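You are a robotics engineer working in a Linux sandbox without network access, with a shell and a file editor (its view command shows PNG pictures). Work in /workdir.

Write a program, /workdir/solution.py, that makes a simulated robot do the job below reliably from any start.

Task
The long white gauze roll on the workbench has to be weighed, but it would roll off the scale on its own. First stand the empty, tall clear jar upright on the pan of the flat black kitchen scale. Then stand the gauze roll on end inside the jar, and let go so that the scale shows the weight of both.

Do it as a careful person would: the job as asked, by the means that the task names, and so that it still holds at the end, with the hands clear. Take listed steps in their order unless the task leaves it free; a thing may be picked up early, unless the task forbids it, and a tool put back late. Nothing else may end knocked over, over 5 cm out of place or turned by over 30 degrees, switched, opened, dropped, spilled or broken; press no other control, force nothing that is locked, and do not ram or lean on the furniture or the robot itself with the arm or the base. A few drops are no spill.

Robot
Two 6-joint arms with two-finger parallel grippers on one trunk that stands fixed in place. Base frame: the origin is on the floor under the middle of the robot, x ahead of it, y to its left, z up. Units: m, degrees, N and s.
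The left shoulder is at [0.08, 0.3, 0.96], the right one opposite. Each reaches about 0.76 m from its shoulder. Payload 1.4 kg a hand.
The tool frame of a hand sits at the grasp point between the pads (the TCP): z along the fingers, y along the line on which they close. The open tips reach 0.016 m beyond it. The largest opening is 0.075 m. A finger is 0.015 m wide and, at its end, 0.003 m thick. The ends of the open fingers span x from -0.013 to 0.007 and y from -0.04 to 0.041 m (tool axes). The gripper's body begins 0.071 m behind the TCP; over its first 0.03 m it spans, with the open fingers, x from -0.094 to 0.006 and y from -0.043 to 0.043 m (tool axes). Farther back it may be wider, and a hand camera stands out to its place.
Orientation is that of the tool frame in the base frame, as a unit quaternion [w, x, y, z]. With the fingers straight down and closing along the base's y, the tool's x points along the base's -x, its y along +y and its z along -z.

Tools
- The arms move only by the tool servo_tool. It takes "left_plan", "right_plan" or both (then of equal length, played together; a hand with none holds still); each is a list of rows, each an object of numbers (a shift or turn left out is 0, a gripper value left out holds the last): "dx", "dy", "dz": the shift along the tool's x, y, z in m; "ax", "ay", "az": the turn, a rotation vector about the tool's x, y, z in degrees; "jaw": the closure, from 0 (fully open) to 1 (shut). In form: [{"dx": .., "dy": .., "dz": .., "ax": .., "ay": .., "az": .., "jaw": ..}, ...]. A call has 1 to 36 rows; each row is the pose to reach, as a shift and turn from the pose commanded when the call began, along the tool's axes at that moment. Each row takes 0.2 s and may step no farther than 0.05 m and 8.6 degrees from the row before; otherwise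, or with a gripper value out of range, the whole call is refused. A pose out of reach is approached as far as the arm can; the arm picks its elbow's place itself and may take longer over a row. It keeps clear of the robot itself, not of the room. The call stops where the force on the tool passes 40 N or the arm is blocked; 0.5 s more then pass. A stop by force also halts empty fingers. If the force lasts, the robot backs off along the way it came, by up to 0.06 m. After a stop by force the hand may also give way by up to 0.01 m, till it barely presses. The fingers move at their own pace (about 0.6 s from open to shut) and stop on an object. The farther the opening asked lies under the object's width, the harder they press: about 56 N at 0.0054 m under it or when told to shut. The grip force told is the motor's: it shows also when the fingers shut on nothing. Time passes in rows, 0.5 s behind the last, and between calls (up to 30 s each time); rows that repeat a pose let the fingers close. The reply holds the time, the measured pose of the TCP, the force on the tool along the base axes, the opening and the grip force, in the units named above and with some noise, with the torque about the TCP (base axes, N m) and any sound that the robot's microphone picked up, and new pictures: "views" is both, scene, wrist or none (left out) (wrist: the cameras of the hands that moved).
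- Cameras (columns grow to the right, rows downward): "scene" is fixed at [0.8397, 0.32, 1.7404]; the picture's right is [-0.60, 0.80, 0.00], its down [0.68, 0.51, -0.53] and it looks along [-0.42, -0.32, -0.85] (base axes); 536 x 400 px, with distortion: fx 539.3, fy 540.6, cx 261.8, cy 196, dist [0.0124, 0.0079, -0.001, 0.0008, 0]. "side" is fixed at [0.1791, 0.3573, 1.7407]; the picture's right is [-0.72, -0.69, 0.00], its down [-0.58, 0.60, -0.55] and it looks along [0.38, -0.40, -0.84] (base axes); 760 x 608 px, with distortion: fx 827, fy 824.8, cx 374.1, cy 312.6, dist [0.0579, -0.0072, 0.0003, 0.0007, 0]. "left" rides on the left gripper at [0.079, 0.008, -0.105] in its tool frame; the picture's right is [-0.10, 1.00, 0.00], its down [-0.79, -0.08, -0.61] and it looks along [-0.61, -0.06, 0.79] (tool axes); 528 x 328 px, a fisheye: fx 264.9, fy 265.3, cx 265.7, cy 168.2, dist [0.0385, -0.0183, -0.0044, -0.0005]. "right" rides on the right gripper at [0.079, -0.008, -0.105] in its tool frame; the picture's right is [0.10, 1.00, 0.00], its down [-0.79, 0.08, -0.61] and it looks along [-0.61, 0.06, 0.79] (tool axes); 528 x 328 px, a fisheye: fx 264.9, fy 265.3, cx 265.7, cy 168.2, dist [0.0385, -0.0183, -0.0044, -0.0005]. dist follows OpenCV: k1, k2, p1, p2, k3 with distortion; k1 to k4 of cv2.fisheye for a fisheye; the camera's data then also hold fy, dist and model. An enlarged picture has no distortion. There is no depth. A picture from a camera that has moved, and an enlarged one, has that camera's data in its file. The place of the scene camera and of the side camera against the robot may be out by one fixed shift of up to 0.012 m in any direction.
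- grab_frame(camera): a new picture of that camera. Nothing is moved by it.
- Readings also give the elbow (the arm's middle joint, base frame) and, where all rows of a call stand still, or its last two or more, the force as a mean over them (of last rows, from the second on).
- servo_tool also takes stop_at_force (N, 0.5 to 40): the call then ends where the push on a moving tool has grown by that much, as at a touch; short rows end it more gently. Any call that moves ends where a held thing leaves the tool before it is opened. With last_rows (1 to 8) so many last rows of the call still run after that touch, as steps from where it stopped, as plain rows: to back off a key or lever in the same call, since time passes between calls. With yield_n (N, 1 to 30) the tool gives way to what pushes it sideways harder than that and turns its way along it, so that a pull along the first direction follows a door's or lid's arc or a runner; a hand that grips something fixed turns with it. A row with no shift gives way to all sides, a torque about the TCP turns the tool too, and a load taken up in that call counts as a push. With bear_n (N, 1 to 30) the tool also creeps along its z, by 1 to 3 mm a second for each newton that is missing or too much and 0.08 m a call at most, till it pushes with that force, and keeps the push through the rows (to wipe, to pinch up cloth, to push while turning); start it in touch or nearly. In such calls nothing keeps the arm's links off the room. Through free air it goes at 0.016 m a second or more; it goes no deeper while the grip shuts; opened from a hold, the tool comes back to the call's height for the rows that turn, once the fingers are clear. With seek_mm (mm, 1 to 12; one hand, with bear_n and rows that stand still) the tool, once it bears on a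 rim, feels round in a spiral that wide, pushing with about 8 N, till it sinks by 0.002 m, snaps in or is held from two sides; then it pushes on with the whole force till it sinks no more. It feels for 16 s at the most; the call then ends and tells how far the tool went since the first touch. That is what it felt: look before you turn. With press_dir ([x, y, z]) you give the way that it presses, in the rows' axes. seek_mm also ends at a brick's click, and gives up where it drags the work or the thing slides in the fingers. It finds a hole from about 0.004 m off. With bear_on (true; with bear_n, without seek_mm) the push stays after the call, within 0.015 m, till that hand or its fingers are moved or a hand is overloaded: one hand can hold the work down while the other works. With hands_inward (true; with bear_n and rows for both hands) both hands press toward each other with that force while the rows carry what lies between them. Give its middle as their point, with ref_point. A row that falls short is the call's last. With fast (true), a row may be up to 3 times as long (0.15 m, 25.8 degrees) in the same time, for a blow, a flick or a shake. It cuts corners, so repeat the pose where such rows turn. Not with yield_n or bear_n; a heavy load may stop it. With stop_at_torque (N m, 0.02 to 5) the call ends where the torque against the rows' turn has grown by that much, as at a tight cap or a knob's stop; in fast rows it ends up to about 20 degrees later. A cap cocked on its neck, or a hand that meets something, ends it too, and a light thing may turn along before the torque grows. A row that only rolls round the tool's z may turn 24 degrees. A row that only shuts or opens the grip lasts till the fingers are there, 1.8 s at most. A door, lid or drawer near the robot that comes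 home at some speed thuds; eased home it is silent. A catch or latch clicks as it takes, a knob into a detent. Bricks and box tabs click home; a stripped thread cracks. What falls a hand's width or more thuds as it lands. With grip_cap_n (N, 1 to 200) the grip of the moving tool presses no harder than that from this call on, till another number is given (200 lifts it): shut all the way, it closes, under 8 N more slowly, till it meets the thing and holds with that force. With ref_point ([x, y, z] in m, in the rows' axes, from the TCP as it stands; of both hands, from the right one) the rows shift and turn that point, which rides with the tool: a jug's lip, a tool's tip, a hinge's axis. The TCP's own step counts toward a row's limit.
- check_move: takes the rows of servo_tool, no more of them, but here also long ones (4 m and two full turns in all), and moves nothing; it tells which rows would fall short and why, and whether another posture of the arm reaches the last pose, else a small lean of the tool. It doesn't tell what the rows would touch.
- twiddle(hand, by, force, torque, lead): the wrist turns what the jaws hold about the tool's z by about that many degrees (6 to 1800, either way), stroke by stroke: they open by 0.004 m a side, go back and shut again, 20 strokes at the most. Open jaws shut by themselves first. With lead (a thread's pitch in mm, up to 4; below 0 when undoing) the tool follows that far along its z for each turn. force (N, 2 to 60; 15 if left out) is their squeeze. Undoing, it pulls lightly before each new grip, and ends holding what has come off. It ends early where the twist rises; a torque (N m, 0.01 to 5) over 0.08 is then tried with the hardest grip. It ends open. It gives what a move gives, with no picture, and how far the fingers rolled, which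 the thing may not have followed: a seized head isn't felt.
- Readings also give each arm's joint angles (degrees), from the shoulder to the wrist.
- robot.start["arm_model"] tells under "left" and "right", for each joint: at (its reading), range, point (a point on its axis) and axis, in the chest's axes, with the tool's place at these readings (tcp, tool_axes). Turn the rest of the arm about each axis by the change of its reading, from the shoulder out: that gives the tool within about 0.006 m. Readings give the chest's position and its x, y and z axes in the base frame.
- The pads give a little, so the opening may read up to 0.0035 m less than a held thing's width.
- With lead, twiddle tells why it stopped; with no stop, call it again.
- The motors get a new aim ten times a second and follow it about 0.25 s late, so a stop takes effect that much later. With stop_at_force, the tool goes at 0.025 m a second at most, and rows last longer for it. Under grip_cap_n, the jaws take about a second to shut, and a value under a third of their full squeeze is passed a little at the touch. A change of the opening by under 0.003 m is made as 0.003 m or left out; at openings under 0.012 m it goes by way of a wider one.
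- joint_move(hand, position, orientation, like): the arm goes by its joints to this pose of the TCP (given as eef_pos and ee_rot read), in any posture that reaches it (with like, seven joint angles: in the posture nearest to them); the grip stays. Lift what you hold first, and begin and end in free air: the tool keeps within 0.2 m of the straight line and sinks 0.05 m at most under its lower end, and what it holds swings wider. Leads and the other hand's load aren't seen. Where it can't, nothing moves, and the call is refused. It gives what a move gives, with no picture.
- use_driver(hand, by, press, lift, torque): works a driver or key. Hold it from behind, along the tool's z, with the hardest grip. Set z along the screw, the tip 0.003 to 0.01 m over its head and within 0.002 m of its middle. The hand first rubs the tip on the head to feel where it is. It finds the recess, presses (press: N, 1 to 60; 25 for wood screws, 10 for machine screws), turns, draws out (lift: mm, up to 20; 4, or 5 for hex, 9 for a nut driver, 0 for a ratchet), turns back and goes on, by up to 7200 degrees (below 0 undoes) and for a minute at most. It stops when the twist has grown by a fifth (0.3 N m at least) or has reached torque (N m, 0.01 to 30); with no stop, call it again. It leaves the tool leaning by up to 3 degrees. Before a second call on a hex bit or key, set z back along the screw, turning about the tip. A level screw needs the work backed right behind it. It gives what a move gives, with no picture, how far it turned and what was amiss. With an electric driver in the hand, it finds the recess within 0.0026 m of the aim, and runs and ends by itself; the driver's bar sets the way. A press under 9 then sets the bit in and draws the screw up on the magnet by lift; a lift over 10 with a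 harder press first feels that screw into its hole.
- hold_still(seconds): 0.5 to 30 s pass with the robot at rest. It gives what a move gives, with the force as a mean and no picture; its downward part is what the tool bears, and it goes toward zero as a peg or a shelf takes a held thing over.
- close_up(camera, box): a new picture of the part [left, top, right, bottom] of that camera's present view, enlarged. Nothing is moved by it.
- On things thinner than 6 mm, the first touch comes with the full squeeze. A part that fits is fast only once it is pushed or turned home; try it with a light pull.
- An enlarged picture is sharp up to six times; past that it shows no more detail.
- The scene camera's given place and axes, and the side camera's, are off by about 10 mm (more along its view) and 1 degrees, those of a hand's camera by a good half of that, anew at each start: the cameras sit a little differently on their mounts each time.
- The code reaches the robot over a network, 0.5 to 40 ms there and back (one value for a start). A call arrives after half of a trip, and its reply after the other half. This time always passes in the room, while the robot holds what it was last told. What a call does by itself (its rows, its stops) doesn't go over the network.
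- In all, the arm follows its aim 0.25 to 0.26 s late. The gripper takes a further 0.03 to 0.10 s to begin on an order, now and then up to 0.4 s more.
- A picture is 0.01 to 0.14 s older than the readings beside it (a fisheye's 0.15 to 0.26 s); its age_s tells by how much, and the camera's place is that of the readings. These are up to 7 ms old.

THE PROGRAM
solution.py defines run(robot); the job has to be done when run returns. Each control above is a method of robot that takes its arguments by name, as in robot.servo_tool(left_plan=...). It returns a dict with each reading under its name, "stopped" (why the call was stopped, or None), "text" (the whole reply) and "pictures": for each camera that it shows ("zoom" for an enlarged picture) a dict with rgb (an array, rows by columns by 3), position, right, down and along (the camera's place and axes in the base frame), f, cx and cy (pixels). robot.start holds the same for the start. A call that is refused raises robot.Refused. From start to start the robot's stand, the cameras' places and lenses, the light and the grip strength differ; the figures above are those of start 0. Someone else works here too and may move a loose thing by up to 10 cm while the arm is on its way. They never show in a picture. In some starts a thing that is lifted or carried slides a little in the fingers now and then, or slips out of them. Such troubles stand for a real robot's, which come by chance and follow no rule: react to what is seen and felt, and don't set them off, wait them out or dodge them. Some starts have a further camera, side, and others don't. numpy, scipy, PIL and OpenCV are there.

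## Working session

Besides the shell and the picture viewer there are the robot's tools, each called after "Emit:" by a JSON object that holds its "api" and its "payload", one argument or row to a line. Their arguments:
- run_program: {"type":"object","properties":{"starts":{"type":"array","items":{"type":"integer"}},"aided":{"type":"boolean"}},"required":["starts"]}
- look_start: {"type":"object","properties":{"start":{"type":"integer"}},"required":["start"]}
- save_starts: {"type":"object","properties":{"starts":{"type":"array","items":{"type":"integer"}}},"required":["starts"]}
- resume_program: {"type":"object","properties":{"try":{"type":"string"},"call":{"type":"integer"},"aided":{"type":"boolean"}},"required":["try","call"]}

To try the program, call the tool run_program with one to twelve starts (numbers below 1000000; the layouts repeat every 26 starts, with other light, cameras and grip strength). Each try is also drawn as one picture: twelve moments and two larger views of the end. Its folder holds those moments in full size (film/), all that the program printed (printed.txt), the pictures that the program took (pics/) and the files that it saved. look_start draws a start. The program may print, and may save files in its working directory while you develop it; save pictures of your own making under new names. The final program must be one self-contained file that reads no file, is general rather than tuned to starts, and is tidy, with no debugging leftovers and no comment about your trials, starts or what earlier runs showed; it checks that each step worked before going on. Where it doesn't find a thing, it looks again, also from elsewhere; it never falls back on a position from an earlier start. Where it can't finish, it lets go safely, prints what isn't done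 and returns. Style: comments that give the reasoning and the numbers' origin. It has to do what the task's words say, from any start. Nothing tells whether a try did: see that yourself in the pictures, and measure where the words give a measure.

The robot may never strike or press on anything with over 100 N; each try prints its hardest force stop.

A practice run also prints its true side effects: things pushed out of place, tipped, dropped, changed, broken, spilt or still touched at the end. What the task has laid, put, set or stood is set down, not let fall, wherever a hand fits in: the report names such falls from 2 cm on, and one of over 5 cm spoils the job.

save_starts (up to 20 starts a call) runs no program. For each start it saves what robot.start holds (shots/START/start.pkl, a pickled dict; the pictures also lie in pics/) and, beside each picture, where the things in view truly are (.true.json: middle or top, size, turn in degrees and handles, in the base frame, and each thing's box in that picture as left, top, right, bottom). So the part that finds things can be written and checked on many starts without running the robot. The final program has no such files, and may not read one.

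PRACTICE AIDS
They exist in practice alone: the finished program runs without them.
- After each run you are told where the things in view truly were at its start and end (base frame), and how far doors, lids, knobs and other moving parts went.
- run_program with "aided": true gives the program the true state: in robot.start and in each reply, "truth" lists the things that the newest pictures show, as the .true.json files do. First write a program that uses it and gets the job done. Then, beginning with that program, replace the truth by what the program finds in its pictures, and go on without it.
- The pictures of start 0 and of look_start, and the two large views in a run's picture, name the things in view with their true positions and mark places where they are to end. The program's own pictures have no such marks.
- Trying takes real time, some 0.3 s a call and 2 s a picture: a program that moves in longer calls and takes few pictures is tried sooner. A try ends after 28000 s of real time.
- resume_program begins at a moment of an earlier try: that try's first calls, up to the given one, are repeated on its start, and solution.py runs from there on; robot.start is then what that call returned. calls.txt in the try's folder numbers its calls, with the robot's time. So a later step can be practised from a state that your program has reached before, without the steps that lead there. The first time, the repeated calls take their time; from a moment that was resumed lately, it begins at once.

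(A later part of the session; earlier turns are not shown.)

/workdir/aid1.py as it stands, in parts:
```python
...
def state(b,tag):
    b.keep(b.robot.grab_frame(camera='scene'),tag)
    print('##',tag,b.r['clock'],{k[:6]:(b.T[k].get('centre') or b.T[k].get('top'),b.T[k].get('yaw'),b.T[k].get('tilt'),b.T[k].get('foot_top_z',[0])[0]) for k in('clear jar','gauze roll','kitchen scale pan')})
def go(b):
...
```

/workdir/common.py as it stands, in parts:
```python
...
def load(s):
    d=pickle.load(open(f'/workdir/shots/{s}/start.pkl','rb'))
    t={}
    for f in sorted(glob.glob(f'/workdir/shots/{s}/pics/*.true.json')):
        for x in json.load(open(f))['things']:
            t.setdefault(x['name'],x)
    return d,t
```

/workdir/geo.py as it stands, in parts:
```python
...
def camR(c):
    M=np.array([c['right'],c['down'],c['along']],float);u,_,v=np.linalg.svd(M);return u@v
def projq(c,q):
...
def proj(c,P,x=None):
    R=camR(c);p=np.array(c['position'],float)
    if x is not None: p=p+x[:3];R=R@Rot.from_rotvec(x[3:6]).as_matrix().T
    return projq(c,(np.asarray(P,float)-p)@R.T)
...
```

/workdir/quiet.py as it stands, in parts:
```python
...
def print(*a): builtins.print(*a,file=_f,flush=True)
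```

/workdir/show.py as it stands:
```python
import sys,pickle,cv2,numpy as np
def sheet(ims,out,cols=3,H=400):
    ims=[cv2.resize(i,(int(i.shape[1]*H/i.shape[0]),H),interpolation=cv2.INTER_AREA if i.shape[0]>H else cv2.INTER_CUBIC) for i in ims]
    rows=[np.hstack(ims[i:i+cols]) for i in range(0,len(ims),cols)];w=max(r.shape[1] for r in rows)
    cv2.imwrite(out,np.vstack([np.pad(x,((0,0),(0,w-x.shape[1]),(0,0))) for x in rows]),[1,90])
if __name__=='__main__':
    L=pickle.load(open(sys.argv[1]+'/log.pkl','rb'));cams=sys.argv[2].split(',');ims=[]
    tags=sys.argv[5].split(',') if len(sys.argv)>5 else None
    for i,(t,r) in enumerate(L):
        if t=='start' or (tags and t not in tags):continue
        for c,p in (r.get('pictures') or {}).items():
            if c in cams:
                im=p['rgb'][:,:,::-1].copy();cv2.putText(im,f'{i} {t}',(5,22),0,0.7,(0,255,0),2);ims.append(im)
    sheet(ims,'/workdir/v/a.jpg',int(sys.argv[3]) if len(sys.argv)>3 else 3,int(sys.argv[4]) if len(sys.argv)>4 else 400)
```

```bash
cd /workdir; cat > brief.sh <<'E'
sed -e 's/ q \[[^]]*\]//' -e "s/'kitche'.*//" -e 's/stopped in row.*got/FS/' -e 's/stop None //' | cut -c1-${1:-170}
E
for s in 0 4; do echo == $s; grep -v -e margin -e settle runs/007_start$s/out.txt | sed -n 6,20p | sed "s/, 'gauze.*//" | sh brief.sh; done; echo == 2;  grep -A30 'lean' runs/007_start2/out.txt | sh brief.sh;  echo == 1;  grep -v 'stop None' runs/007_start1/out.txt | grep err | sh brief.sh 300; for s in 0 1 2 4 9 13 19; do grep -e '^close' runs/007_start$s/out.txt | sh brief.sh;  grep -e '^## s4' runs/007_start$s/out.txt | sed "s/, 'gauze.*//"; done
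```

```text
== 0
pre left err [ 2.1 -4.7  1.6] [ 0.2 -0.4 -0.6] F [8.8, -0.2, 3.3] open 0.0449 0.1 t 5.0 []
## s3 5.0 {'clear ': ([0.59, 0.226, 0.906], -142.0, 0, 0.82)
in0 left err [-0.6  3.4  9.1] [-0.2 -1.1  0.5] F [-0.4, -1.2, 1.8] open 0.0449 0.1 t 6.3 []
close left err [ 0.2 -0.3 -0.4] [0.  0.  0.2] F [-4.2, 0.5, -0.2] open 0.0034 56.1 t 8.8 []
lift left err [ -4.3   0.4 -20.9] [ 0.3  3.3 -0.1] F [-1.1, -0.4, -4.9] open 0.0034 55.9 t 10.1 []
## s4 10.1 {'clear ': ([0.577, 0.228, 0.935], -148.0, 3, 0.846)
carry left err [ 5.9 48.6 23.3] [-0.6 -3.3  2.6] stop stopped in row 10 (left hand): the held thing left the tool; the commanded pose is now the measured one F [-0.1, 0.1
## s5 13.1 {'clear ': ([0.62, 0.152, 0.926], -151.0, 2, 0.837)
down0 left err [0.  0.7 1.2] [-0.1 -0.2  0.1] F [-9.0, 1.5, -2.9] open 0.0 43.2 t 14.1 []
## s5b 14.1 {'clear ': ([0.62, 0.151, 0.926], -151.0, 2, 0.838)
down left err [-0.6 -0.4  6.9] [0. 0. 0.] stop FS F [-0.3, 1.4, -1.1] open 0.0 43.2 t 15.2 []
## s5c 15.2 {'clear ': ([0.62, 0.152, 0.926], -151.0, 2, 0.838)
## s6 15.2 {'clear ': ([0.62, 0.152, 0.926], -151.0, 2, 0.838)
open left err [-0.5  0.   2.6] [ 0.2  0.1 -0. ] F [-2.4, -0.1, 0.1] open 0.0381 0.0 t 16.9 []
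out left err [ 5.3  0.8 -5.2] [ 0.   0.1 -0. ] F [-0.9, -0.1, -1.2] open 0.0381 0.1 t 18.2 []
== 4
pre left err [-2.1 -2.2  0.3] [ 0.1  0.2 -0.8] F [8.5, -2.9, 3.2] open 0.0449 0.0 t 5.3 []
## s3 5.3 {'clear ': ([0.596, 0.112, 0.906], -149.0, 0, 0.82)
in0 left err [-1.3  0.3 11.3] [-0.3 -1.2  0.2] F [0.1, -0.5, 1.2] open 0.0449 0.1 t 6.7 []
close left err [ 0.5 -1.4  0.8] [-0.6 -0.1 -0.2] F [-3.8, 1.4, 1.0] open 0.0069 57.5 t 9.3 []
lift left err [ -3.6   2.  -16.7] [0.7 2.1 0.2] F [-9.4, 3.4, -4.9] open 0.0069 57.9 t 10.6 []
## s4 10.6 {'clear ': ([0.582, 0.119, 0.939], -161.0, 2, 0.85)
carry left err [ 8.7 43.3  6.3] [ 0.6 -0.7  2.1] F [-4.8, 2.7, -2.1] open 0.0069 58.0 t 13.3 ['left hand out of reach, approached as far as the arm can: row 11 (row 11: t
## s5 13.3 {'clear ': ([0.611, -0.022, 0.942], -173.0, 3, 0.854)
down0 left err [ 2.8 -1.8 -1.7] [-0.2 -0.1  0. ] F [11.3, -7.4, 3.9] open 0.0069 58.2 t 14.4 []
## s5b 14.4 {'clear ': ([0.614, -0.024, 0.926], -173.0, 2, 0.838)
down left err [ 0.4 -0.4  6.7] [-0.5 -0.4  0.2] stop FS F [8.3, -4.6, 3.2] open 0.0069 58.2 t 15.4 []
## s5c 15.4 {'clear ': ([0.615, -0.025, 0.925], -173.0, 2, 0.838)
## s6 15.4 {'clear ': ([0.615, -0.025, 0.925], -173.0, 2, 0.838)
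open left err [-0.6 -0.1 -1.8] [ 0.1  0.2 -0.1] F [6.2, -3.0, 2.3] open 0.038 0.2 t 16.9 []
out left err [ 2.1 -1.8 -1.9] [-0.1 -0.6 -0.1] F [5.7, -2.3, -0.7] open 0.038 0.0 t 18.2 []
== 2
lean 0
  margin 11.643726031663832
rpre right err [ 0.9 -1.7  7.7] [-0.  -1.2 -0. ] F [-9.0, -1.3, -2.6] open 0.053 0.0 t 25.5 []
## s8 25.5 {'clear ': ([0.575, 0.073, 0.924], -170.0, 0, 0.838), 'gauze ': ([0.511, -0.155, 0.833], -72.0, 9, 0.818), 
lean 0
rpre2 right err [ 0.8 -0.6  1.4] [ 0.1 -0.3 -0.2] F [-13.4, -0.7, -2.1] open 0.053 0.0 t 26.5 []
rin right err [ 1.3 -0.1  4.3] [ 0.1 -0.4 -0.2] F [3.3, 0.8, 2.2] open 0.053 0.1 t 28.6 []
rclose right err [-0.7  0.8 -1.4] [0.  0.3 0. ] F [-4.1, -0.8, 1.9] open 0.0252 58.6 t 30.4 []
rlift right err [ -1.7   3.5 -12.9] [ 0.   1.4 -0. ] stop stopped in row 3 (right hand): the held thing left the tool; the commanded pose is now the measured one F [-1.2,
## s9 32.5 {'clear ': ([0.575, 0.073, 0.924], -170.0, 0, 0.838), 'gauze ': ([0.539, -0.149, 0.833], -75.0, 177, 0.819), 
== 1
down0 left err [ 1.5  1.  -3.7] [0.5 1.  0.2] stop stopped in row 2 (left hand): the force on the tool passed its limit at 40 N (the readings are from after the stop); the commanded pose is now the measured one F [-0.8, 0.0, -0.9] open 0.0101 50.5 t 14.7 []
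down left err [ 0.4 -0.2  8.3] [-0.1 -0.2 -0.1] stop FS F [9.6, -5.3, 3.0] open 0.0101 49.8 t 15.7 []
rdown right err [ 0.3 -0.6  9.1] [-0.2  0.3 -0.1] stop FS F [-0.1, -0.4, 0.1] open 0.025 50.4 t 42.9 []
close left err [ 0.2 -0.3 -0.4] [0.  0.  0.2] F [-4.2, 0.5, -0.2] open 0.0034 56.1 t 8.8 []
## s4 10.1 {'clear ': ([0.577, 0.228, 0.935], -148.0, 3, 0.846)
close left err [2.7 1.5 2.1] [ 0.7 -0.5 -0. ] F [-2.3, 1.0, 1.9] open 0.0101 49.9 t 9.2 []
## s4 10.6 {'clear ': ([0.566, 0.193, 0.94], -148.0, 7, 0.847)
close left err [ 0.5 -1.3  1. ] [-0.3 -0.4  0.1] F [-0.5, -0.4, 3.3] open 0.0071 59.0 t 9.2 []
## s4 10.5 {'clear ': ([0.514, 0.242, 0.932], -153.0, 3, 0.842)
close left err [ 0.5 -1.4  0.8] [-0.6 -0.1 -0.2] F [-3.8, 1.4, 1.0] open 0.0069 57.5 t 9.3 []
## s4 10.6 {'clear ': ([0.582, 0.119, 0.939], -161.0, 2, 0.85)
close left err [-0.2  1.4 -1. ] [0.1 0.2 0.1] F [-2.9, -0.8, 0.7] open 0.0037 58.7 t 9.9 []
## s4 11.2 {'clear ': ([0.555, 0.166, 0.934], -145.0, 3, 0.844)
close left err [1.9 3.2 2.1] [ 0.5 -0.5  0. ] F [-2.4, 0.0, 0.5] open 0.0097 50.1 t 8.8 []
## s4 10.2 {'clear ': ([0.519, 0.259, 0.936], -146.0, 9, 0.841)
close left err [1.1 1.  0.9] [ 0.  -0.4  0.2] F [-3.0, 0.6, 1.4] open 0.0098 52.0 t 9.5 []
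## s4 10.8 {'clear ': ([0.545, 0.12, 0.934], -159.0, 6, 0.843)
```

```bash
cd /workdir; cat > jar.py <<'E'
from geo import *
import pickle
def outline(prof,base,axis,cam,n=48,step=0.004,rings=(-1,)):
    """points and tangents"""
    axis=axis/np.linalg.norm(axis);v=cam-base;H=v@axis;e1=v-H*axis;D=np.linalg.norm(e1);e1/=D;e2=np.cross(axis,e1)
    P=[];T=[];L=[]
    for k in rings:
        r,h=prof[k];a=np.arange(n)*2*np.pi/n
        P.append(base+h*axis+r*(np.outer(np.cos(a),e1)+np.outer(np.sin(a),e2)));T.append(-np.outer(np.sin(a),e1)+np.outer(np.cos(a),e2));L+=[0]*n
    for i,((r0,h0),(r1,h1)) in enumerate(zip(prof,prof[1:])):
        m=max(1,int(np.hypot(r1-r0,h1-h0)/step));t=(np.arange(m)+.5)/m;r=r0+(r1-r0)*t;h=h0+(h1-h0)*t;k=(r1-r0)/(h1-h0)
        c=(r+k*(H-h))/D
        ok=np.abs(c)<1
        for sg in(1,-1):
            u=np.outer(c,e1)+sg*np.outer(np.sqrt(1-np.clip(c,-1,1)**2),e2)
            P.append((base+np.outer(h,axis)+r[:,None]*u)[ok]);T.append((axis+k*u)[ok]);L+=[i+1]*ok.sum()
    return np.vstack(P),np.vstack(T),np.array(L)
E
python3 - <<'E'
from jar import *
from show import sheet
prof=[(0.046,0),(0.0495,0.006),(0.0495,0.135),(0.042,0.152),(0.042,0.172)]
L=pickle.load(open('runs/003_start3/log.pkl','rb'));L2=pickle.load(open('runs/006_start3/log.pkl','rb'))
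ims=[]
for c in [L[3][1]['pictures']['zoom'],[r for t,r in L2 if t=='pre'][1]['pictures']['zoom'],[r for t,r in L2 if t=='look1'][1]['pictures']['zoom']]:
    im=cv2.resize(c['rgb'][:,:,::-1],None,fx=1.5,fy=1.5,interpolation=cv2.INTER_CUBIC)
    g=np.log(cv2.GaussianBlur(c['rgb'].astype(np.float32),(0,0),1.0)+8)
    m=np.sqrt((cv2.Sobel(g,-1,1,0)**2+cv2.Sobel(g,-1,0,1)**2).sum(2))/8
    e=cv2.cvtColor(np.uint8(255*m/(m+0.02)),cv2.COLOR_GRAY2BGR)
    ims+=[im,e]
    print(c['rgb'].shape,c['f'])
sheet([ims[0][:,200:950],ims[2],ims[4],ims[1][:,133:633],ims[3],ims[5]],'v/a.jpg',3,640)
E
```

```text
(607, 760, 3) 2727.6
(528, 528, 3) 413.5
(528, 528, 3) 711.7
```

View /workdir/v/a.jpg

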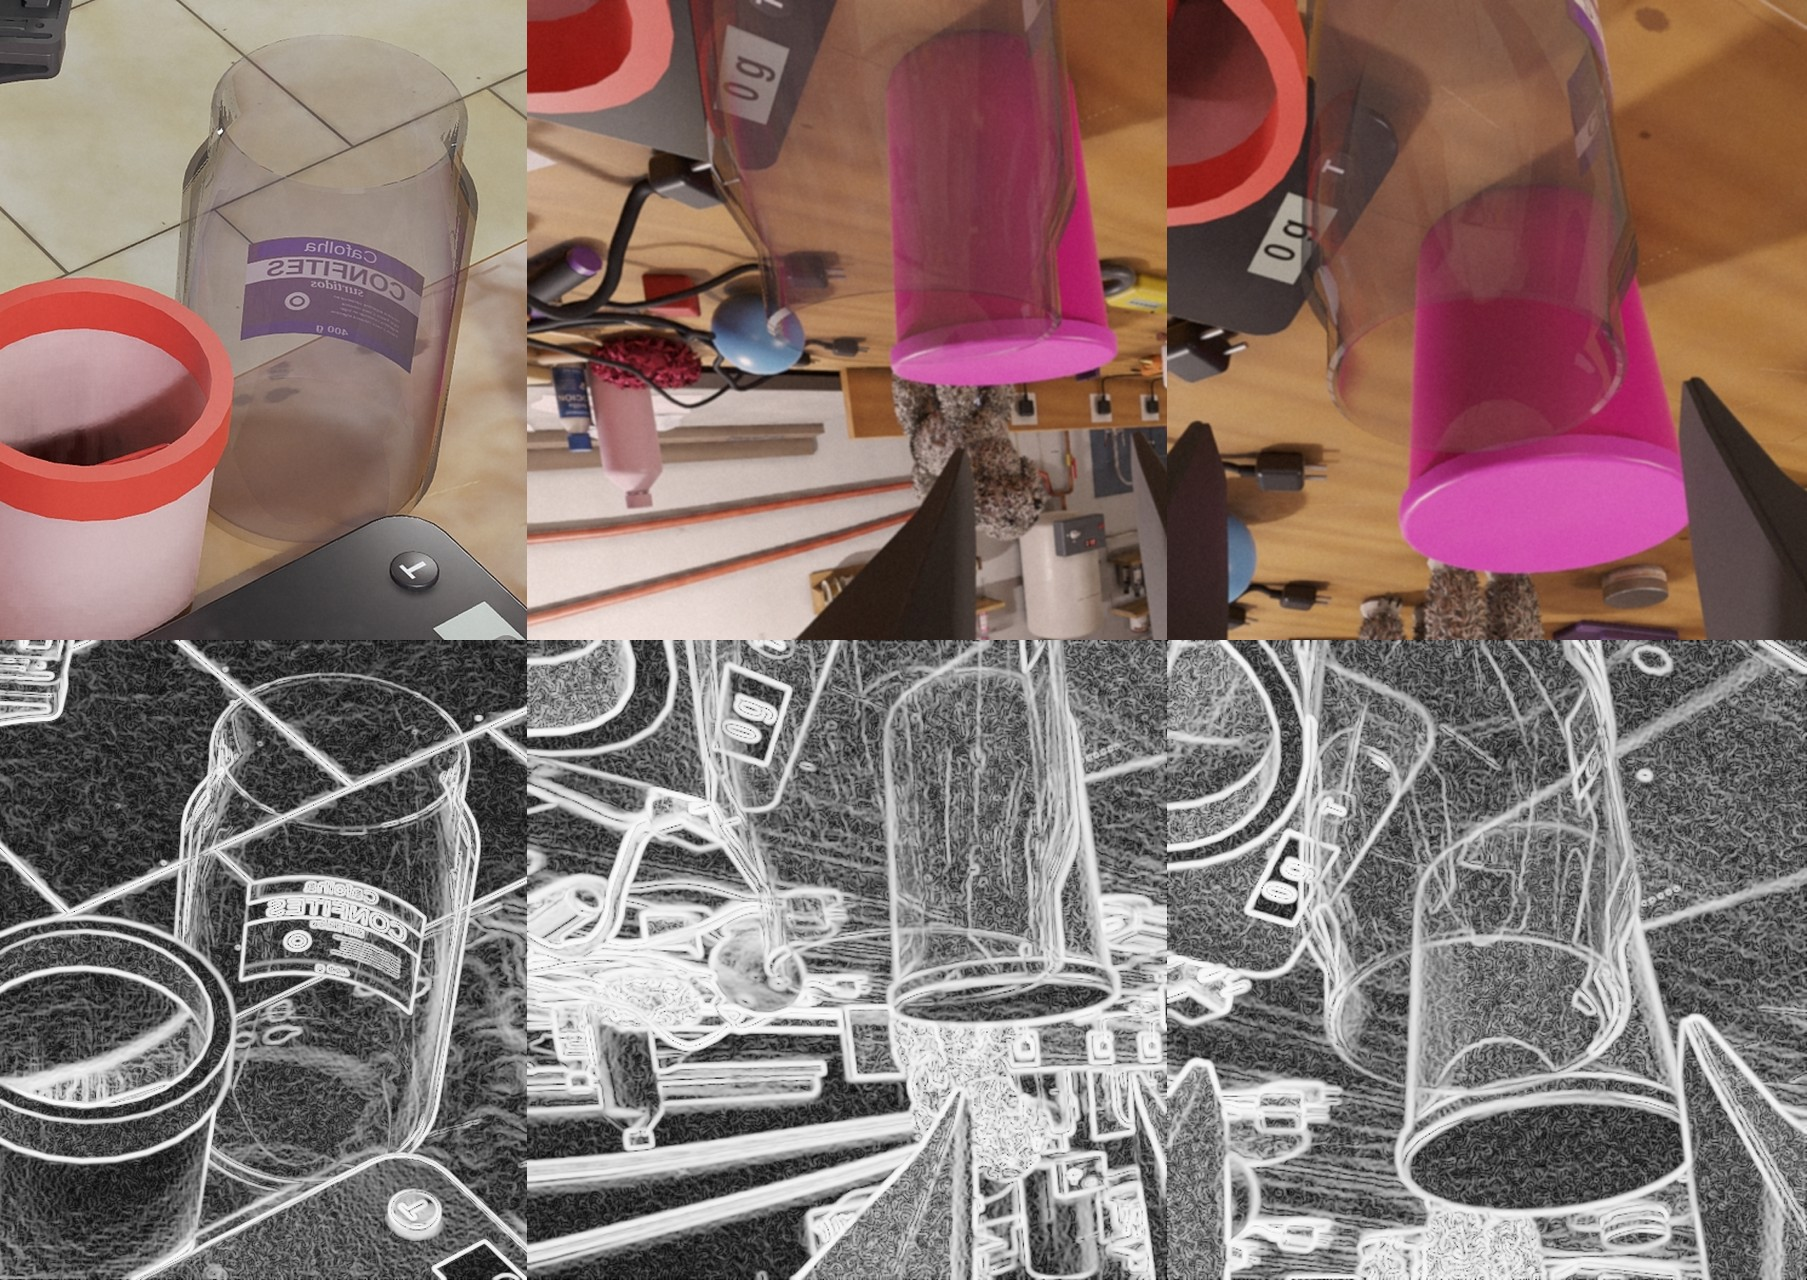

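```bash
cd /workdir; grep -v -e margin runs/007_start1/out.txt | sed -n 6,22p | sed "s/, 'gauze.*//" | sh brief.sh 230; python3 - <<'E'
import pickle,cv2,numpy as np
from show import sheet
ims=[]
for s in (1,13,0):
    L=pickle.load(open(f'runs/007_start{s}/log.pkl','rb'))
    for t,r in L:
        for c,p in r.get('pictures',{}).items():
            if (t,c) in [('jar1','zoom'),('jar2','zoom'),('in','left'),('lift','left')]:
                im=p['rgb'][:,:,::-1].copy();cv2.putText(im,f'{s} {t}',(5,22),0,0.7,(0,255,0),2);ims.append(im)
sheet(ims,'v/a.jpg',4,330)
E
```

```text
pre left err [-3.  -4.3  0.5] [ 0.   0.1 -0.8] F [7.5, -2.1, 2.3] open 0.0449 0.0 t 5.2 []
## s3 5.2 {'clear ': ([0.582, 0.192, 0.906], -140.0, 0, 0.82)
in0 left err [-0.5  0.7  7.6] [-0.2 -1.2  0.3] F [0.5, -0.3, 2.1] open 0.0449 0.0 t 6.7 []
  settle left err [0.  0.2 0.7] [-0.2 -0.4  0.3] F [-3.8, 0.7, 0.1] open 0.0449 0.1 t 7.4 []
close left err [2.7 1.5 2.1] [ 0.7 -0.5 -0. ] F [-2.3, 1.0, 1.9] open 0.0101 49.9 t 9.2 []
lift left err [ -4.2   3.2 -17.1] [0.7 2.9 0.3] F [-6.0, 0.3, -5.4] open 0.0101 49.8 t 10.6 []
## s4 10.6 {'clear ': ([0.566, 0.193, 0.94], -148.0, 7, 0.847)
carry left err [ 0.2 -3.2  7.2] [-0.5 -0.5 -0.4] F [-14.4, 7.5, -7.0] open 0.0101 50.0 t 13.5 []
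## s5 13.5 {'clear ': ([0.614, 0.015, 0.946], -164.0, 7, 0.853)
down0 left err [ 1.5  1.  -3.7] [0.5 1.  0.2] stop stopped in row 2 (left hand): the force on the tool passed its limit at 40 N (the readings are from after the stop); the commanded pose is now the measured one F [-0.8, 0.0, -0.9]
## s5b 14.7 {'clear ': ([0.614, 0.015, 0.929], -164.0, 7, 0.836)
down left err [ 0.4 -0.2  8.3] [-0.1 -0.2 -0.1] stop FS F [9.6, -5.3, 3.0] open 0.0101 49.8 t 15.7 []
## s5c 15.7 {'clear ': ([0.614, 0.015, 0.929], -164.0, 7, 0.836)
## s6 15.7 {'clear ': ([0.614, 0.015, 0.929], -164.0, 7, 0.836)
open left err [ 0.1  0.2 -0.3] [0. 0. 0.] F [4.6, -2.1, 3.3] open 0.0371 0.1 t 17.3 []
out left err [ 4.9  0.7 -2.5] [ 0.  -0.  -0.1] F [6.0, -1.9, 0.7] open 0.0371 0.1 t 18.6 []
away left err [-2.2 -1.7  8. ] [-0.1 -0.3  0.3] F [2.9, -0.8, 4.5] open 0.0371 0.1 t 20.8 []
```

View /workdir/v/a.jpg

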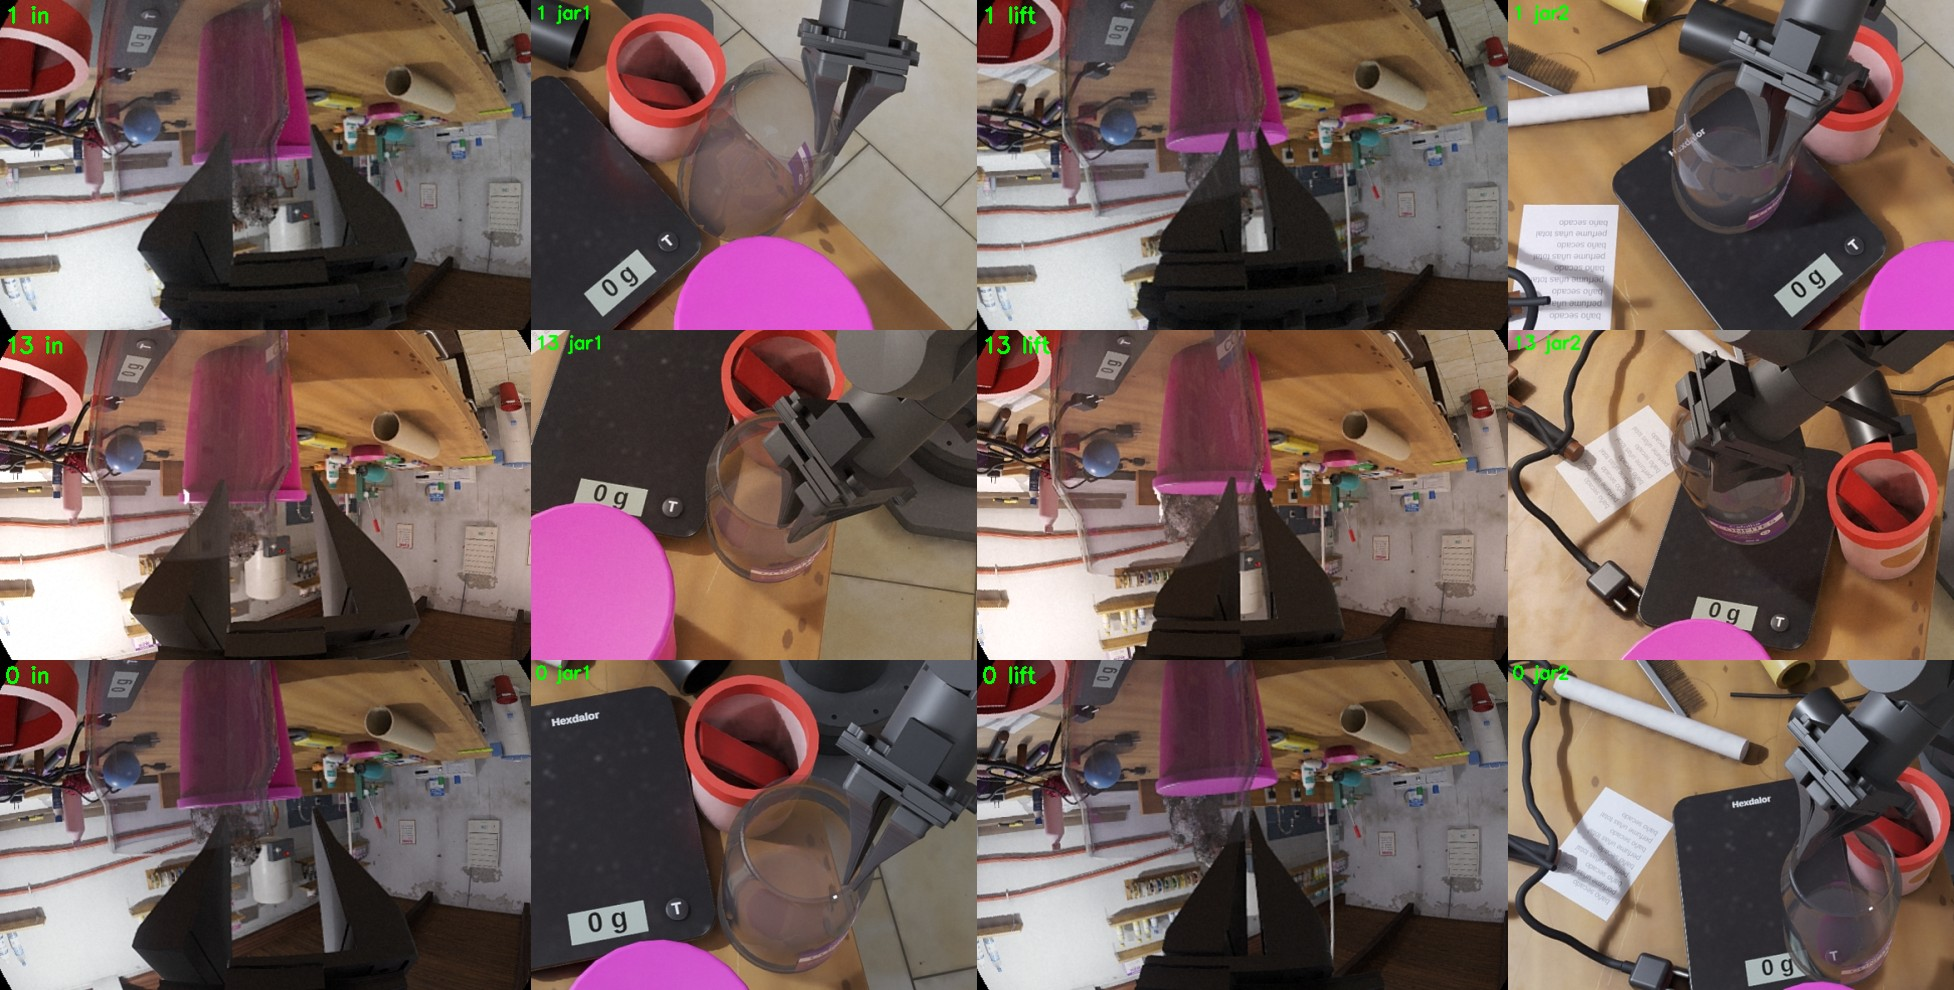

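```bash
cd /workdir; cat > vis.py <<'E'
import numpy as np,cv2
from scipy.spatial.transform import Rotation as Rot
from geo import projq,camR
Z=np.array([0,0,1.])
BINS=24
def unit(v): return v/np.linalg.norm(v,axis=-1,keepdims=True)
class Pic:
    def __init__(s,c):
        s.c=c;s.rgb=c['rgb'];s.R=camR(c);s.p=np.array(c['position'],float);s.H,s.W=s.rgb.shape[:2];s._e={}
    def px(s,P): 
        q=(P-s.p)@s.R.T
        uv=projq(s.c,q);uv[q[...,2]<0.01]=-1e4
        return uv
    def ray(s,uv):
        c=s.c;uv=np.asarray(uv,float).reshape(-1,1,2);K=np.array([[c['f'],0,c['cx']],[0,c.get('fy',c['f']),c['cy']],[0,0,1]])
        if c.get('model')=='fisheye': n=cv2.fisheye.undistortPoints(uv,K,np.array(c['dist'],float))
        else: n=cv2.undistortPoints(uv,K,np.array(c.get('dist',np.zeros(5)),float))
        return unit(np.c_[n.reshape(-1,2),np.ones(len(n))]@s.R)
    def edges(s,spread):
        if 'base' not in s._e:
            g=np.log(cv2.GaussianBlur(s.rgb.astype(np.float32),(0,0),0.9)+12)
            gx=cv2.Scharr(g,-1,1,0)/32;gy=cv2.Scharr(g,-1,0,1)/32
            xx,yy,xy=[cv2.GaussianBlur(a.sum(2),(0,0),0.6) for a in(gx*gx,gy*gy,gx*gy)]
            m=np.hypot(xx-yy,2*xy);floor=np.percentile(xx+yy,30)*6+2e-5
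            w=m/(xx+yy+floor);th=np.arctan2(2*xy,xx-yy)
            s._e['base']=np.stack([w*np.exp(4*(np.cos(th-2*np.pi*k/BINS)-1)) for k in range(BINS)]).astype(np.float32)
        if spread not in s._e:
            s._e[spread]=np.stack([cv2.GaussianBlur(e,(0,0),spread)-cv2.GaussianBlur(e,(0,0),spread*2+3) for e in s._e['base']])
        return s._e[spread]
    def edge(s,P,T,spread):
        uv=s.px(P);d=s.px(P+1e-4*T)-uv
        k=np.rint((np.arctan2(d[...,1],d[...,0])/np.pi+0.5)*BINS).astype(int)%BINS
        u=uv[...,0];v=uv[...,1];ok=(u>=1)&(u<s.W-2)&(v>=1)&(v<s.H-2)
        u=np.where(ok,u,0);v=np.where(ok,v,0);i=v.astype(int);j=u.astype(int);a=u-j;b=v-i
        E=s.edges(spread).ravel();n=(k*s.H+i)*s.W+j
        return ((E[n]*(1-a)+E[n+1]*a)*(1-b)+(E[n+s.W]*(1-a)+E[n+s.W+1]*a)*b)*ok,ok
def lathe(prof,top,axis,cam,n=48,step=0.004):
    """prof: (radius, depth below the top), first entry is the rim; top,axis Nx3"""
    v=cam-top;H=(v*axis).sum(-1,keepdims=True);e1=v-H*axis;D=np.linalg.norm(e1,axis=-1,keepdims=True);e1=e1/D;e2=np.cross(axis,e1)
    r=[];h=[];k=[];L=[]
    for i,((r0,h0),(r1,h1)) in enumerate(zip(prof,prof[1:])):
        m=step[i];t=(np.arange(m)+.5)/m
        r+=list(r0+(r1-r0)*t);h+=list(-(h0+(h1-h0)*t));k+=[-(r1-r0)/(h1-h0)]*m;L+=[i+2]*m
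    r,h,k=np.array(r),np.array(h),np.array(k)
    c=(r+k*(H-h))/D;ok=np.abs(c)<1;c=np.clip(c,-1,1);sn=np.sqrt(1-c*c)
    a=(np.arange(n)+.5)*2*np.pi/n;one=np.ones_like(H);ca=np.cos(a)*one;sa=np.sin(a)*one
    b=np.linspace(-1.2,1.2,n//3);cb=np.cos(b)*one;sb=np.sin(b)*one;rb,hb=prof[-1];r0=prof[0][0]
    loc=[np.hstack(x) for x in([r0*ca,rb*cb,r*c,r*c],[r0*sa,rb*sb,r*sn,-r*sn],[0*ca,0*cb-hb,h*one,h*one])]
    tan=[np.hstack(x) for x in([-sa,-sb,k*c,k*c],[ca,cb,k*sn,-k*sn],[0*ca,0*cb,1+0*c,1+0*c])]
    F=np.stack([e1,e2,axis],1)
    return top[:,None]+np.stack(loc,-1)@F,np.stack(tan,-1)@F,np.hstack([ca<9,cb<9,ok,ok]),np.array([0]*n+[1]*len(b)+L+L)
def cem(f,x0,sig,n=200,it=10,seed=0):
    rng=np.random.default_rng(seed);x=np.array(x0,float);C=np.diag(np.array(sig,float));best=(f(x[None])[0],x)
    for i in range(it):
        X=x+rng.standard_normal((n,len(x)))@C.T;X[0]=best[1];v=f(X);o=np.argsort(-v)[:n//8]
        best=(v[o[0]],X[o[0]]);D=X[o]-X[o].mean(0);x=X[o].mean(0)
        C=np.linalg.cholesky(0.75*D.T@D/len(o)+0.25*C@C.T+1e-14*np.eye(len(x)))
    return best
def tiltaxis(t): return unit(np.c_[t,np.ones(len(t))])
def draw(pic,P,ok=None,im=None,col=(0,255,0)):
    im=pic.rgb[:,:,::-1].copy() if im is None else im
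    uv=pic.px(P)
    if ok is not None: uv=uv[ok]
    for u,v in uv.reshape(-1,2):
        if 0<=u<pic.W and 0<=v<pic.H: cv2.circle(im,(int(u*16),int(v*16)),20,col,-1,cv2.LINE_AA,4)
    return im
E
cat > fitprof.py <<'E'
from vis import *
import pickle,glob,time
from show import sheet
PROF=[(0.042,0),(0.042,0.02),(0.0495,0.037),(0.0495,0.166),(0.046,0.172)];ST=[4,5,24,1]
items=[]
for d in sorted(glob.glob('runs/007_*'))+['runs/006_start3']:
    L=pickle.load(open(d+'/log.pkl','rb'));J=None
    for t,r in L:
        for x in r.get('truth') or []:
            if x['name']=='clear jar':J=np.array(x['centre'])
        if 'zoom' in r.get('pictures',{}) and t in('jar0','look1','look2','pre','jar3'):
            items.append((d[-7:]+t,Pic(r['pictures']['zoom']),J+0.086*Z,t.startswith('jar')))
def score(pic,X,prof,spread):
    P,T,ok,L=lathe(prof,X[:,:3],tiltaxis(X[:,3:5]),pic.p,step=ST);e,v=pic.edge(P,T,spread)
    return (e*ok).sum(1)/np.maximum((v*ok).sum(1),60)
res=[]
for name,pic,top,fixed in items:
    t=time.time()
    g=np.arange(-0.036,0.037,0.003);gz=[0] if fixed else np.arange(-0.021,0.022,0.003)
    X=np.array([[a,b,c,0,0] for a in g for b in g for c in gz])+np.r_[top,0,0]
    v=np.concatenate([score(pic,X[i:i+2000],PROF,3) for i in range(0,len(X),2000)]);x=X[v.argmax()]
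    v2,x=cem(lambda X:score(pic,X,PROF,2),x,[.003,.003,.003,.03,.03])
    v3,x=cem(lambda X:score(pic,X,PROF,1),x,[.001,.001,.001,.01,.01])
    print(name,'%.3f %.3f %.3f'%(v.max(),v2,v3),((x[:3]-top)*1000).round(1),np.degrees(x[3:]).round(1),'%.1fs'%(time.time()-t))
    res.append(x);pic._e={k:v for k,v in pic._e.items() if k==1}|{'base':None}
from scipy.optimize import minimize
def mk(p):return [(p[0],0),(p[1],p[2]),(0.0495,p[3]),(p[4],p[5]),(p[6],0.172)]
p=np.array([.042,.042,.02,.037,.0495,.166,.046])
for it in range(4):
    _,p=cem(lambda Ps:np.array([np.mean([score(i[1],x[None],mk(q),1)[0] for i,x in zip(items,res)]) for q in Ps]),p,[.001,.001,.003,.003,.001,.002,.002],n=48,it=6,seed=it)
    out=[cem(lambda X:score(i[1],X,mk(p),1),x,[.001,.001,.001,.01,.01],n=100,it=6) for i,x in zip(items,res)];res=[o[1] for o in out]
    print(p.round(4),np.mean([o[0] for o in out]))
ims=[]
for i,x in list(zip(items,res))[:10]:
    P,T,ok,L=lathe(mk(p),x[None,:3],tiltaxis(x[None,3:5]),i[1].p,step=ST);ims.append(draw(i[1],P,ok))
sheet(ims,'v/a.jpg',5,400)
E
python3 fitprof.py
```

```text
_start0jar0 0.176 0.190 0.176 [ 1.  23.8 18.9] [ 0.4 -2.2] 0.3s
_start0look1 0.140 0.197 0.222 [-8.9  2.6  1.6] [ 4.5 -0.4] 0.5s
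_start0look2 0.114 0.189 0.199 [-4.4  1.4  2.1] [3.2 0.8] 0.5s
_start0pre 0.086 0.122 0.146 [-29.7  18.4   5.5] [ 1.4 -2. ] 0.4s
_start0jar3 0.156 0.198 0.183 [-4.4 25.8 18.6] [-2.4 -0.3] 0.2s
_start1jar0 0.138 0.145 0.159 [-17.1  -4.4  11.8] [-2. -0.] 0.2s
_start1look1 0.140 0.181 0.212 [-5.1 -4.6  5.8] [-2.2  0.6] 0.5s
_start1look2 0.111 0.166 0.192 [-0.3 -2.   7.3] [-2.1  0.1] 0.5s
_start1pre 0.090 0.133 0.160 [-21.7  20.5  16.3] [ 1.3 -1.6] 0.5s
_start1jar3 0.172 0.219 0.220 [-10.2  -0.3  19.8] [-0.7 -1. ] 0.2s
start13jar0 0.149 0.158 0.174 [-13.1  -6.5  13.5] [0.7 1.7] 0.2s
start13look1 0.078 0.179 0.212 [-4.1 -1.2 18.8] [-1.2 -3.4] 0.5s
start13look2 0.080 0.179 0.190 [-1.8  1.2 19.3] [-2.6 -3.1] 0.5s
start13pre 0.068 0.096 0.101 [30.3 13.8 13.5] [ 0.9 -1.3] 0.5s
start13jar3 0.166 0.196 0.184 [-11.9  -3.7  15.1] [ 0.5 -0.8] 0.2s
start19jar0 0.107 0.133 0.139 [  6.3 -20.1  10. ] [1.3 1.3] 0.2s
start19look1 0.137 0.201 0.224 [ 2.  -0.1  9.6] [-0.4  0.7] 0.5s
start19look2 0.118 0.207 0.219 [ 4.8  0.3 11.8] [-1.2  1.8] 0.5s
start19pre 0.105 0.146 0.162 [-13.4  35.6  20.8] [ 0.8 -0.1] 0.5s
start19jar3 0.098 0.134 0.144 [  3.8 -17.6  11.3] [ 1.2 -0.2] 0.2s
_start2jar0 0.139 0.199 0.207 [-14.2 -11.8  17.6] [-1.3 -0.9] 0.2s
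_start2look1 0.077 0.175 0.202 [-0.6 -8.  11.3] [-0.4  2.5] 0.5s
_start2look2 0.066 0.174 0.191 [  4.1 -10.5  12.6] [-0.1  3. ] 0.5s
_start2pre 0.088 0.167 0.192 [-29.7  15.1  18.8] [-0.6  0.7] 0.4s
_start2jar3 0.130 0.163 0.170 [-14.3 -13.3  13. ] [-1.4  0.4] 0.2s
_start4jar0 0.132 0.154 0.161 [ 27.9 -19.5  19.5] [ 0.3 -0. ] 0.2s
_start4look1 0.120 0.187 0.211 [-0.9 -4.6  6. ] [1.4 1.2] 0.5s
_start4look2 0.087 0.192 0.220 [ 4.2 -3.  11.5] [-0.2  2.4] 0.5s
_start4pre 0.115 0.187 0.221 [-36.   36.9  18. ] [0.2 0.1] 0.5s
_start4jar3 0.150 0.201 0.207 [ 25.2 -19.1  19.7] [-1.4 -0.4] 0.2s
_start6jar0 0.184 0.209 0.202 [-7.1 -1.6 16.3] [-0.6 -0.9] 0.2s
_start9jar0 0.154 0.164 0.160 [-2.6 21.3  7. ] [ 1.3 -1.8] 0.3s
_start9look1 0.093 0.196 0.231 [-17.    2.    0.2] [3.7 0.7] 0.5s
_start9look2 0.100 0.181 0.207 [-9.9  2.5  3.2] [3.2 0.4] 0.5s
_start9pre 0.090 0.168 0.213 [ 7.5 39.9 -4.6] [1.4 0.3] 0.5s
_start9jar3 0.135 0.153 0.156 [-2.7 15.3 11.4] [ 0.6 -0.4] 0.2s
_start3jar0 0.141 0.172 0.169 [-10.4   5.4  16.2] [ 1.  -0.4] 0.2s
_start3look1 0.113 0.192 0.208 [-14.6   1.3  -5. ] [ 4.7 -0.5] 0.5s
_start3look2 0.120 0.178 0.192 [-9.7  6.6 -4.4] [3.5 0.8] 0.5s
_start3pre 0.079 0.106 0.110 [-35.   36.1  20.7] [0.5 1.4] 0.4s
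_start3jar3 0.136 0.168 0.170 [-12.5   7.6  11.3] [-0.4 -1.5] 0.2s
[0.042  0.042  0.02   0.037  0.0495 0.166  0.046 ] 0.1872456326256367
[0.042  0.042  0.02   0.037  0.0495 0.166  0.046 ] 0.18858148472487693
[0.042  0.042  0.02   0.037  0.0495 0.166  0.046 ] 0.18931609049510104
[0.042  0.042  0.02   0.037  0.0495 0.166  0.046 ] 0.18999614877254303
```

View /workdir/v/a.jpg

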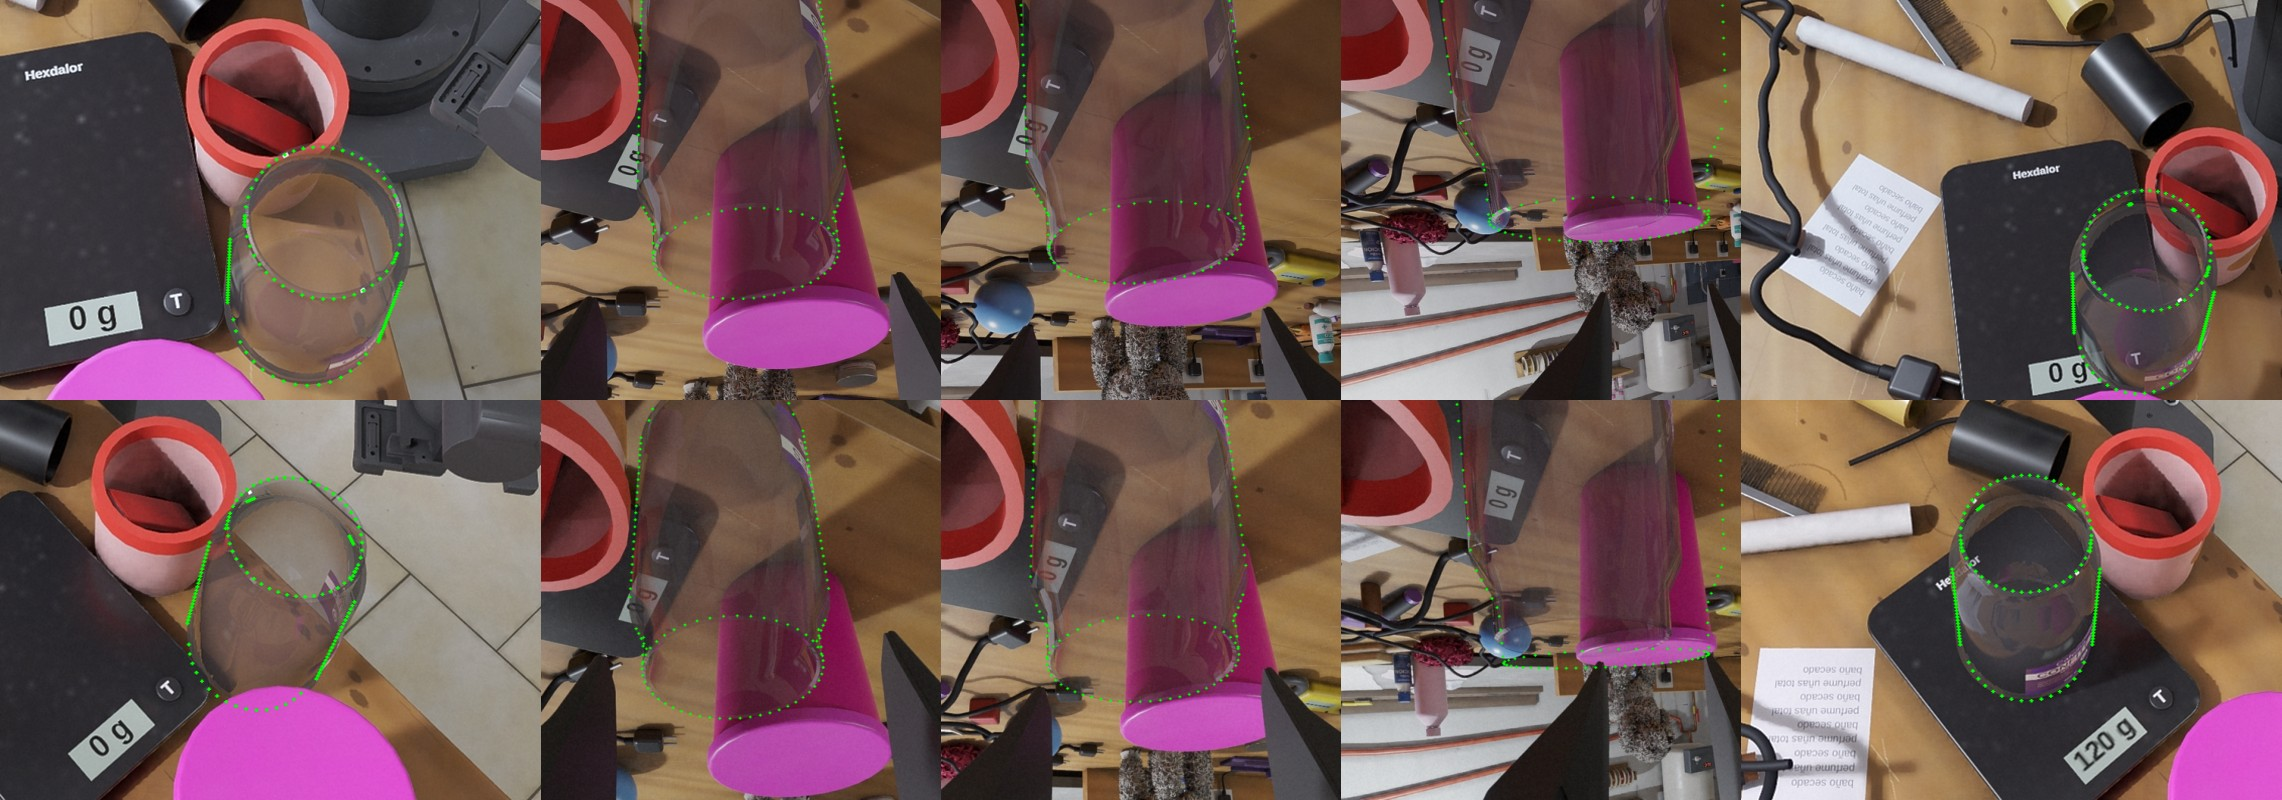

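```bash
cd /workdir; cat > fitprof2.py <<'E'
from vis import *
import pickle,glob,time
from show import sheet
PROF=[(0.0425,0),(0.0425,0.02),(0.0505,0.037),(0.0505,0.166),(0.047,0.172)];ST=[4,5,24,1]
def score(pic,X,prof,spread):
    P,T,ok,L=lathe(prof,X[:,:3],tiltaxis(X[:,3:5]),pic.p,step=ST);e,v=pic.edge(P,T,spread)
    return (e*ok).sum(1)/np.maximum((v*ok).sum(1),60)
acc={}
for d in sorted(glob.glob('runs/007_*'))+['runs/006_start3']:
    L=pickle.load(open(d+'/log.pkl','rb'));J=None;x=None
    for t,r in L:
        for y in r.get('truth') or []:
            if y['name']=='clear jar':J=np.array(y['centre'])
        if 'zoom' in r.get('pictures',{}) and t in('look2','pre','jar0','jar3'):
            pic=Pic(r['pictures']['zoom']);top=J+0.086*Z
            if t!='pre':
                g=np.arange(-0.036,0.037,0.003);gz=np.arange(-0.021,0.022,0.003) if t=='look2' else [0]
                X=np.array([[a,b,c,0,0] for a in g for b in g for c in gz])+np.r_[top,0,0]
                v=np.concatenate([score(pic,X[i:i+2000],PROF,3) for i in range(0,len(X),2000)]);x=X[v.argmax()]
            if t.startswith('jar'):
                v2,y=cem(lambda X:score(pic,np.c_[X,np.tile(x[2:],(len(X),1))],PROF,2),x[:2],[.003,.003]);x=np.r_[y,x[2:]]
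            else:
                v2,x=cem(lambda X:score(pic,X,PROF,2),x,[.002,.002,.002,.02,.02])
                v2,x=cem(lambda X:score(pic,X,PROF,1),x,[.001,.001,.001,.01,.01])
            print(d[-7:],t,'%.3f'%v2,((x[:3]-top)*1000).round(1),np.degrees(x[3:]).round(1))
            ax=tiltaxis(x[None,3:])[0];v=pic.p-x[:3];e1=unit(v-(v@ax)*ax);D=v@e1;e2=np.cross(ax,e1)
            rr,hh=np.meshgrid(np.arange(-0.06,0.06,0.00025),np.arange(0.01,-0.19,-0.00025));c=np.abs(rr)/D
            P=x[:3]+hh[...,None]*ax+(np.abs(rr)*c)[...,None]*e1+(rr*np.sqrt(1-c*c))[...,None]*e2
            uv=pic.px(P).astype(np.float32)
            g=np.log(cv2.GaussianBlur(pic.rgb.astype(np.float32),(0,0),0.7)+12)
            m=np.sqrt((cv2.Sobel(g,-1,1,0)**2+cv2.Sobel(g,-1,0,1)**2).sum(2))/8;m=m/(m+0.02)
            acc.setdefault(t,[]).append(cv2.remap(m,uv[...,0],uv[...,1],cv2.INTER_LINEAR))
ims=[]
for t,a in acc.items():
    im=cv2.cvtColor(np.uint8(np.clip((np.mean(a,0)-0.2)*450,0,255)),cv2.COLOR_GRAY2BGR)
    for r,h in PROF:
        for sg in(1,-1):cv2.circle(im,(int((sg*r+0.06)/0.00025),int((h+0.01)/0.00025)),2,(0,0,255),-1)
    cv2.putText(im,t,(5,22),0,0.7,(0,255,0),2);ims.append(im)
sheet(ims,'v/a.jpg',4,800)
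E
python3 fitprof2.py | grep -v jar
```

```text
_start0 look2 0.215 [-2.7  1.1  1.1] [3.6 1.1]
_start0 pre 0.148 [-1.4  3.1  3.5] [ 5.8 -2.8]
_start1 look2 0.196 [ 3.3 -2.5  5.9] [-2.4  0.4]
_start1 pre 0.108 [5.4 1.3 8.9] [-3.9  1.1]
start13 look2 0.188 [ 0.3  0.9 18.4] [-2.5 -3.1]
start13 pre 0.169 [-0.7  3.  14.6] [ 0.9 -4.5]
start19 look2 0.238 [ 7.2 -0.8 10.7] [-1.2  1.8]
start19 pre 0.219 [ 6.8  2.1 12.7] [-2.2  1.7]
_start2 look2 0.110 [-20.1 -11.4  20.1] [-1.3  0.1]
_start2 pre 0.082 [-18.7 -15.6  16.1] [-2.5 -2.5]
_start4 look2 0.223 [ 6.8 -4.  10.3] [-0.2  2.4]
_start4 pre 0.213 [5.4 0.2 8.8] [-0.7  2.5]
_start9 look2 0.156 [ 3.   0.7 -4.5] [ 1.8 -0.3]
_start9 pre 0.190 [-5.5  5.1 -8.6] [4.7 0.5]
_start3 look2 0.189 [-11.8   6.2  -6.6] [-2.2  0.8]
_start3 pre 0.143 [ -4.9   5.6 -11.5] [0.6 0.7]
```

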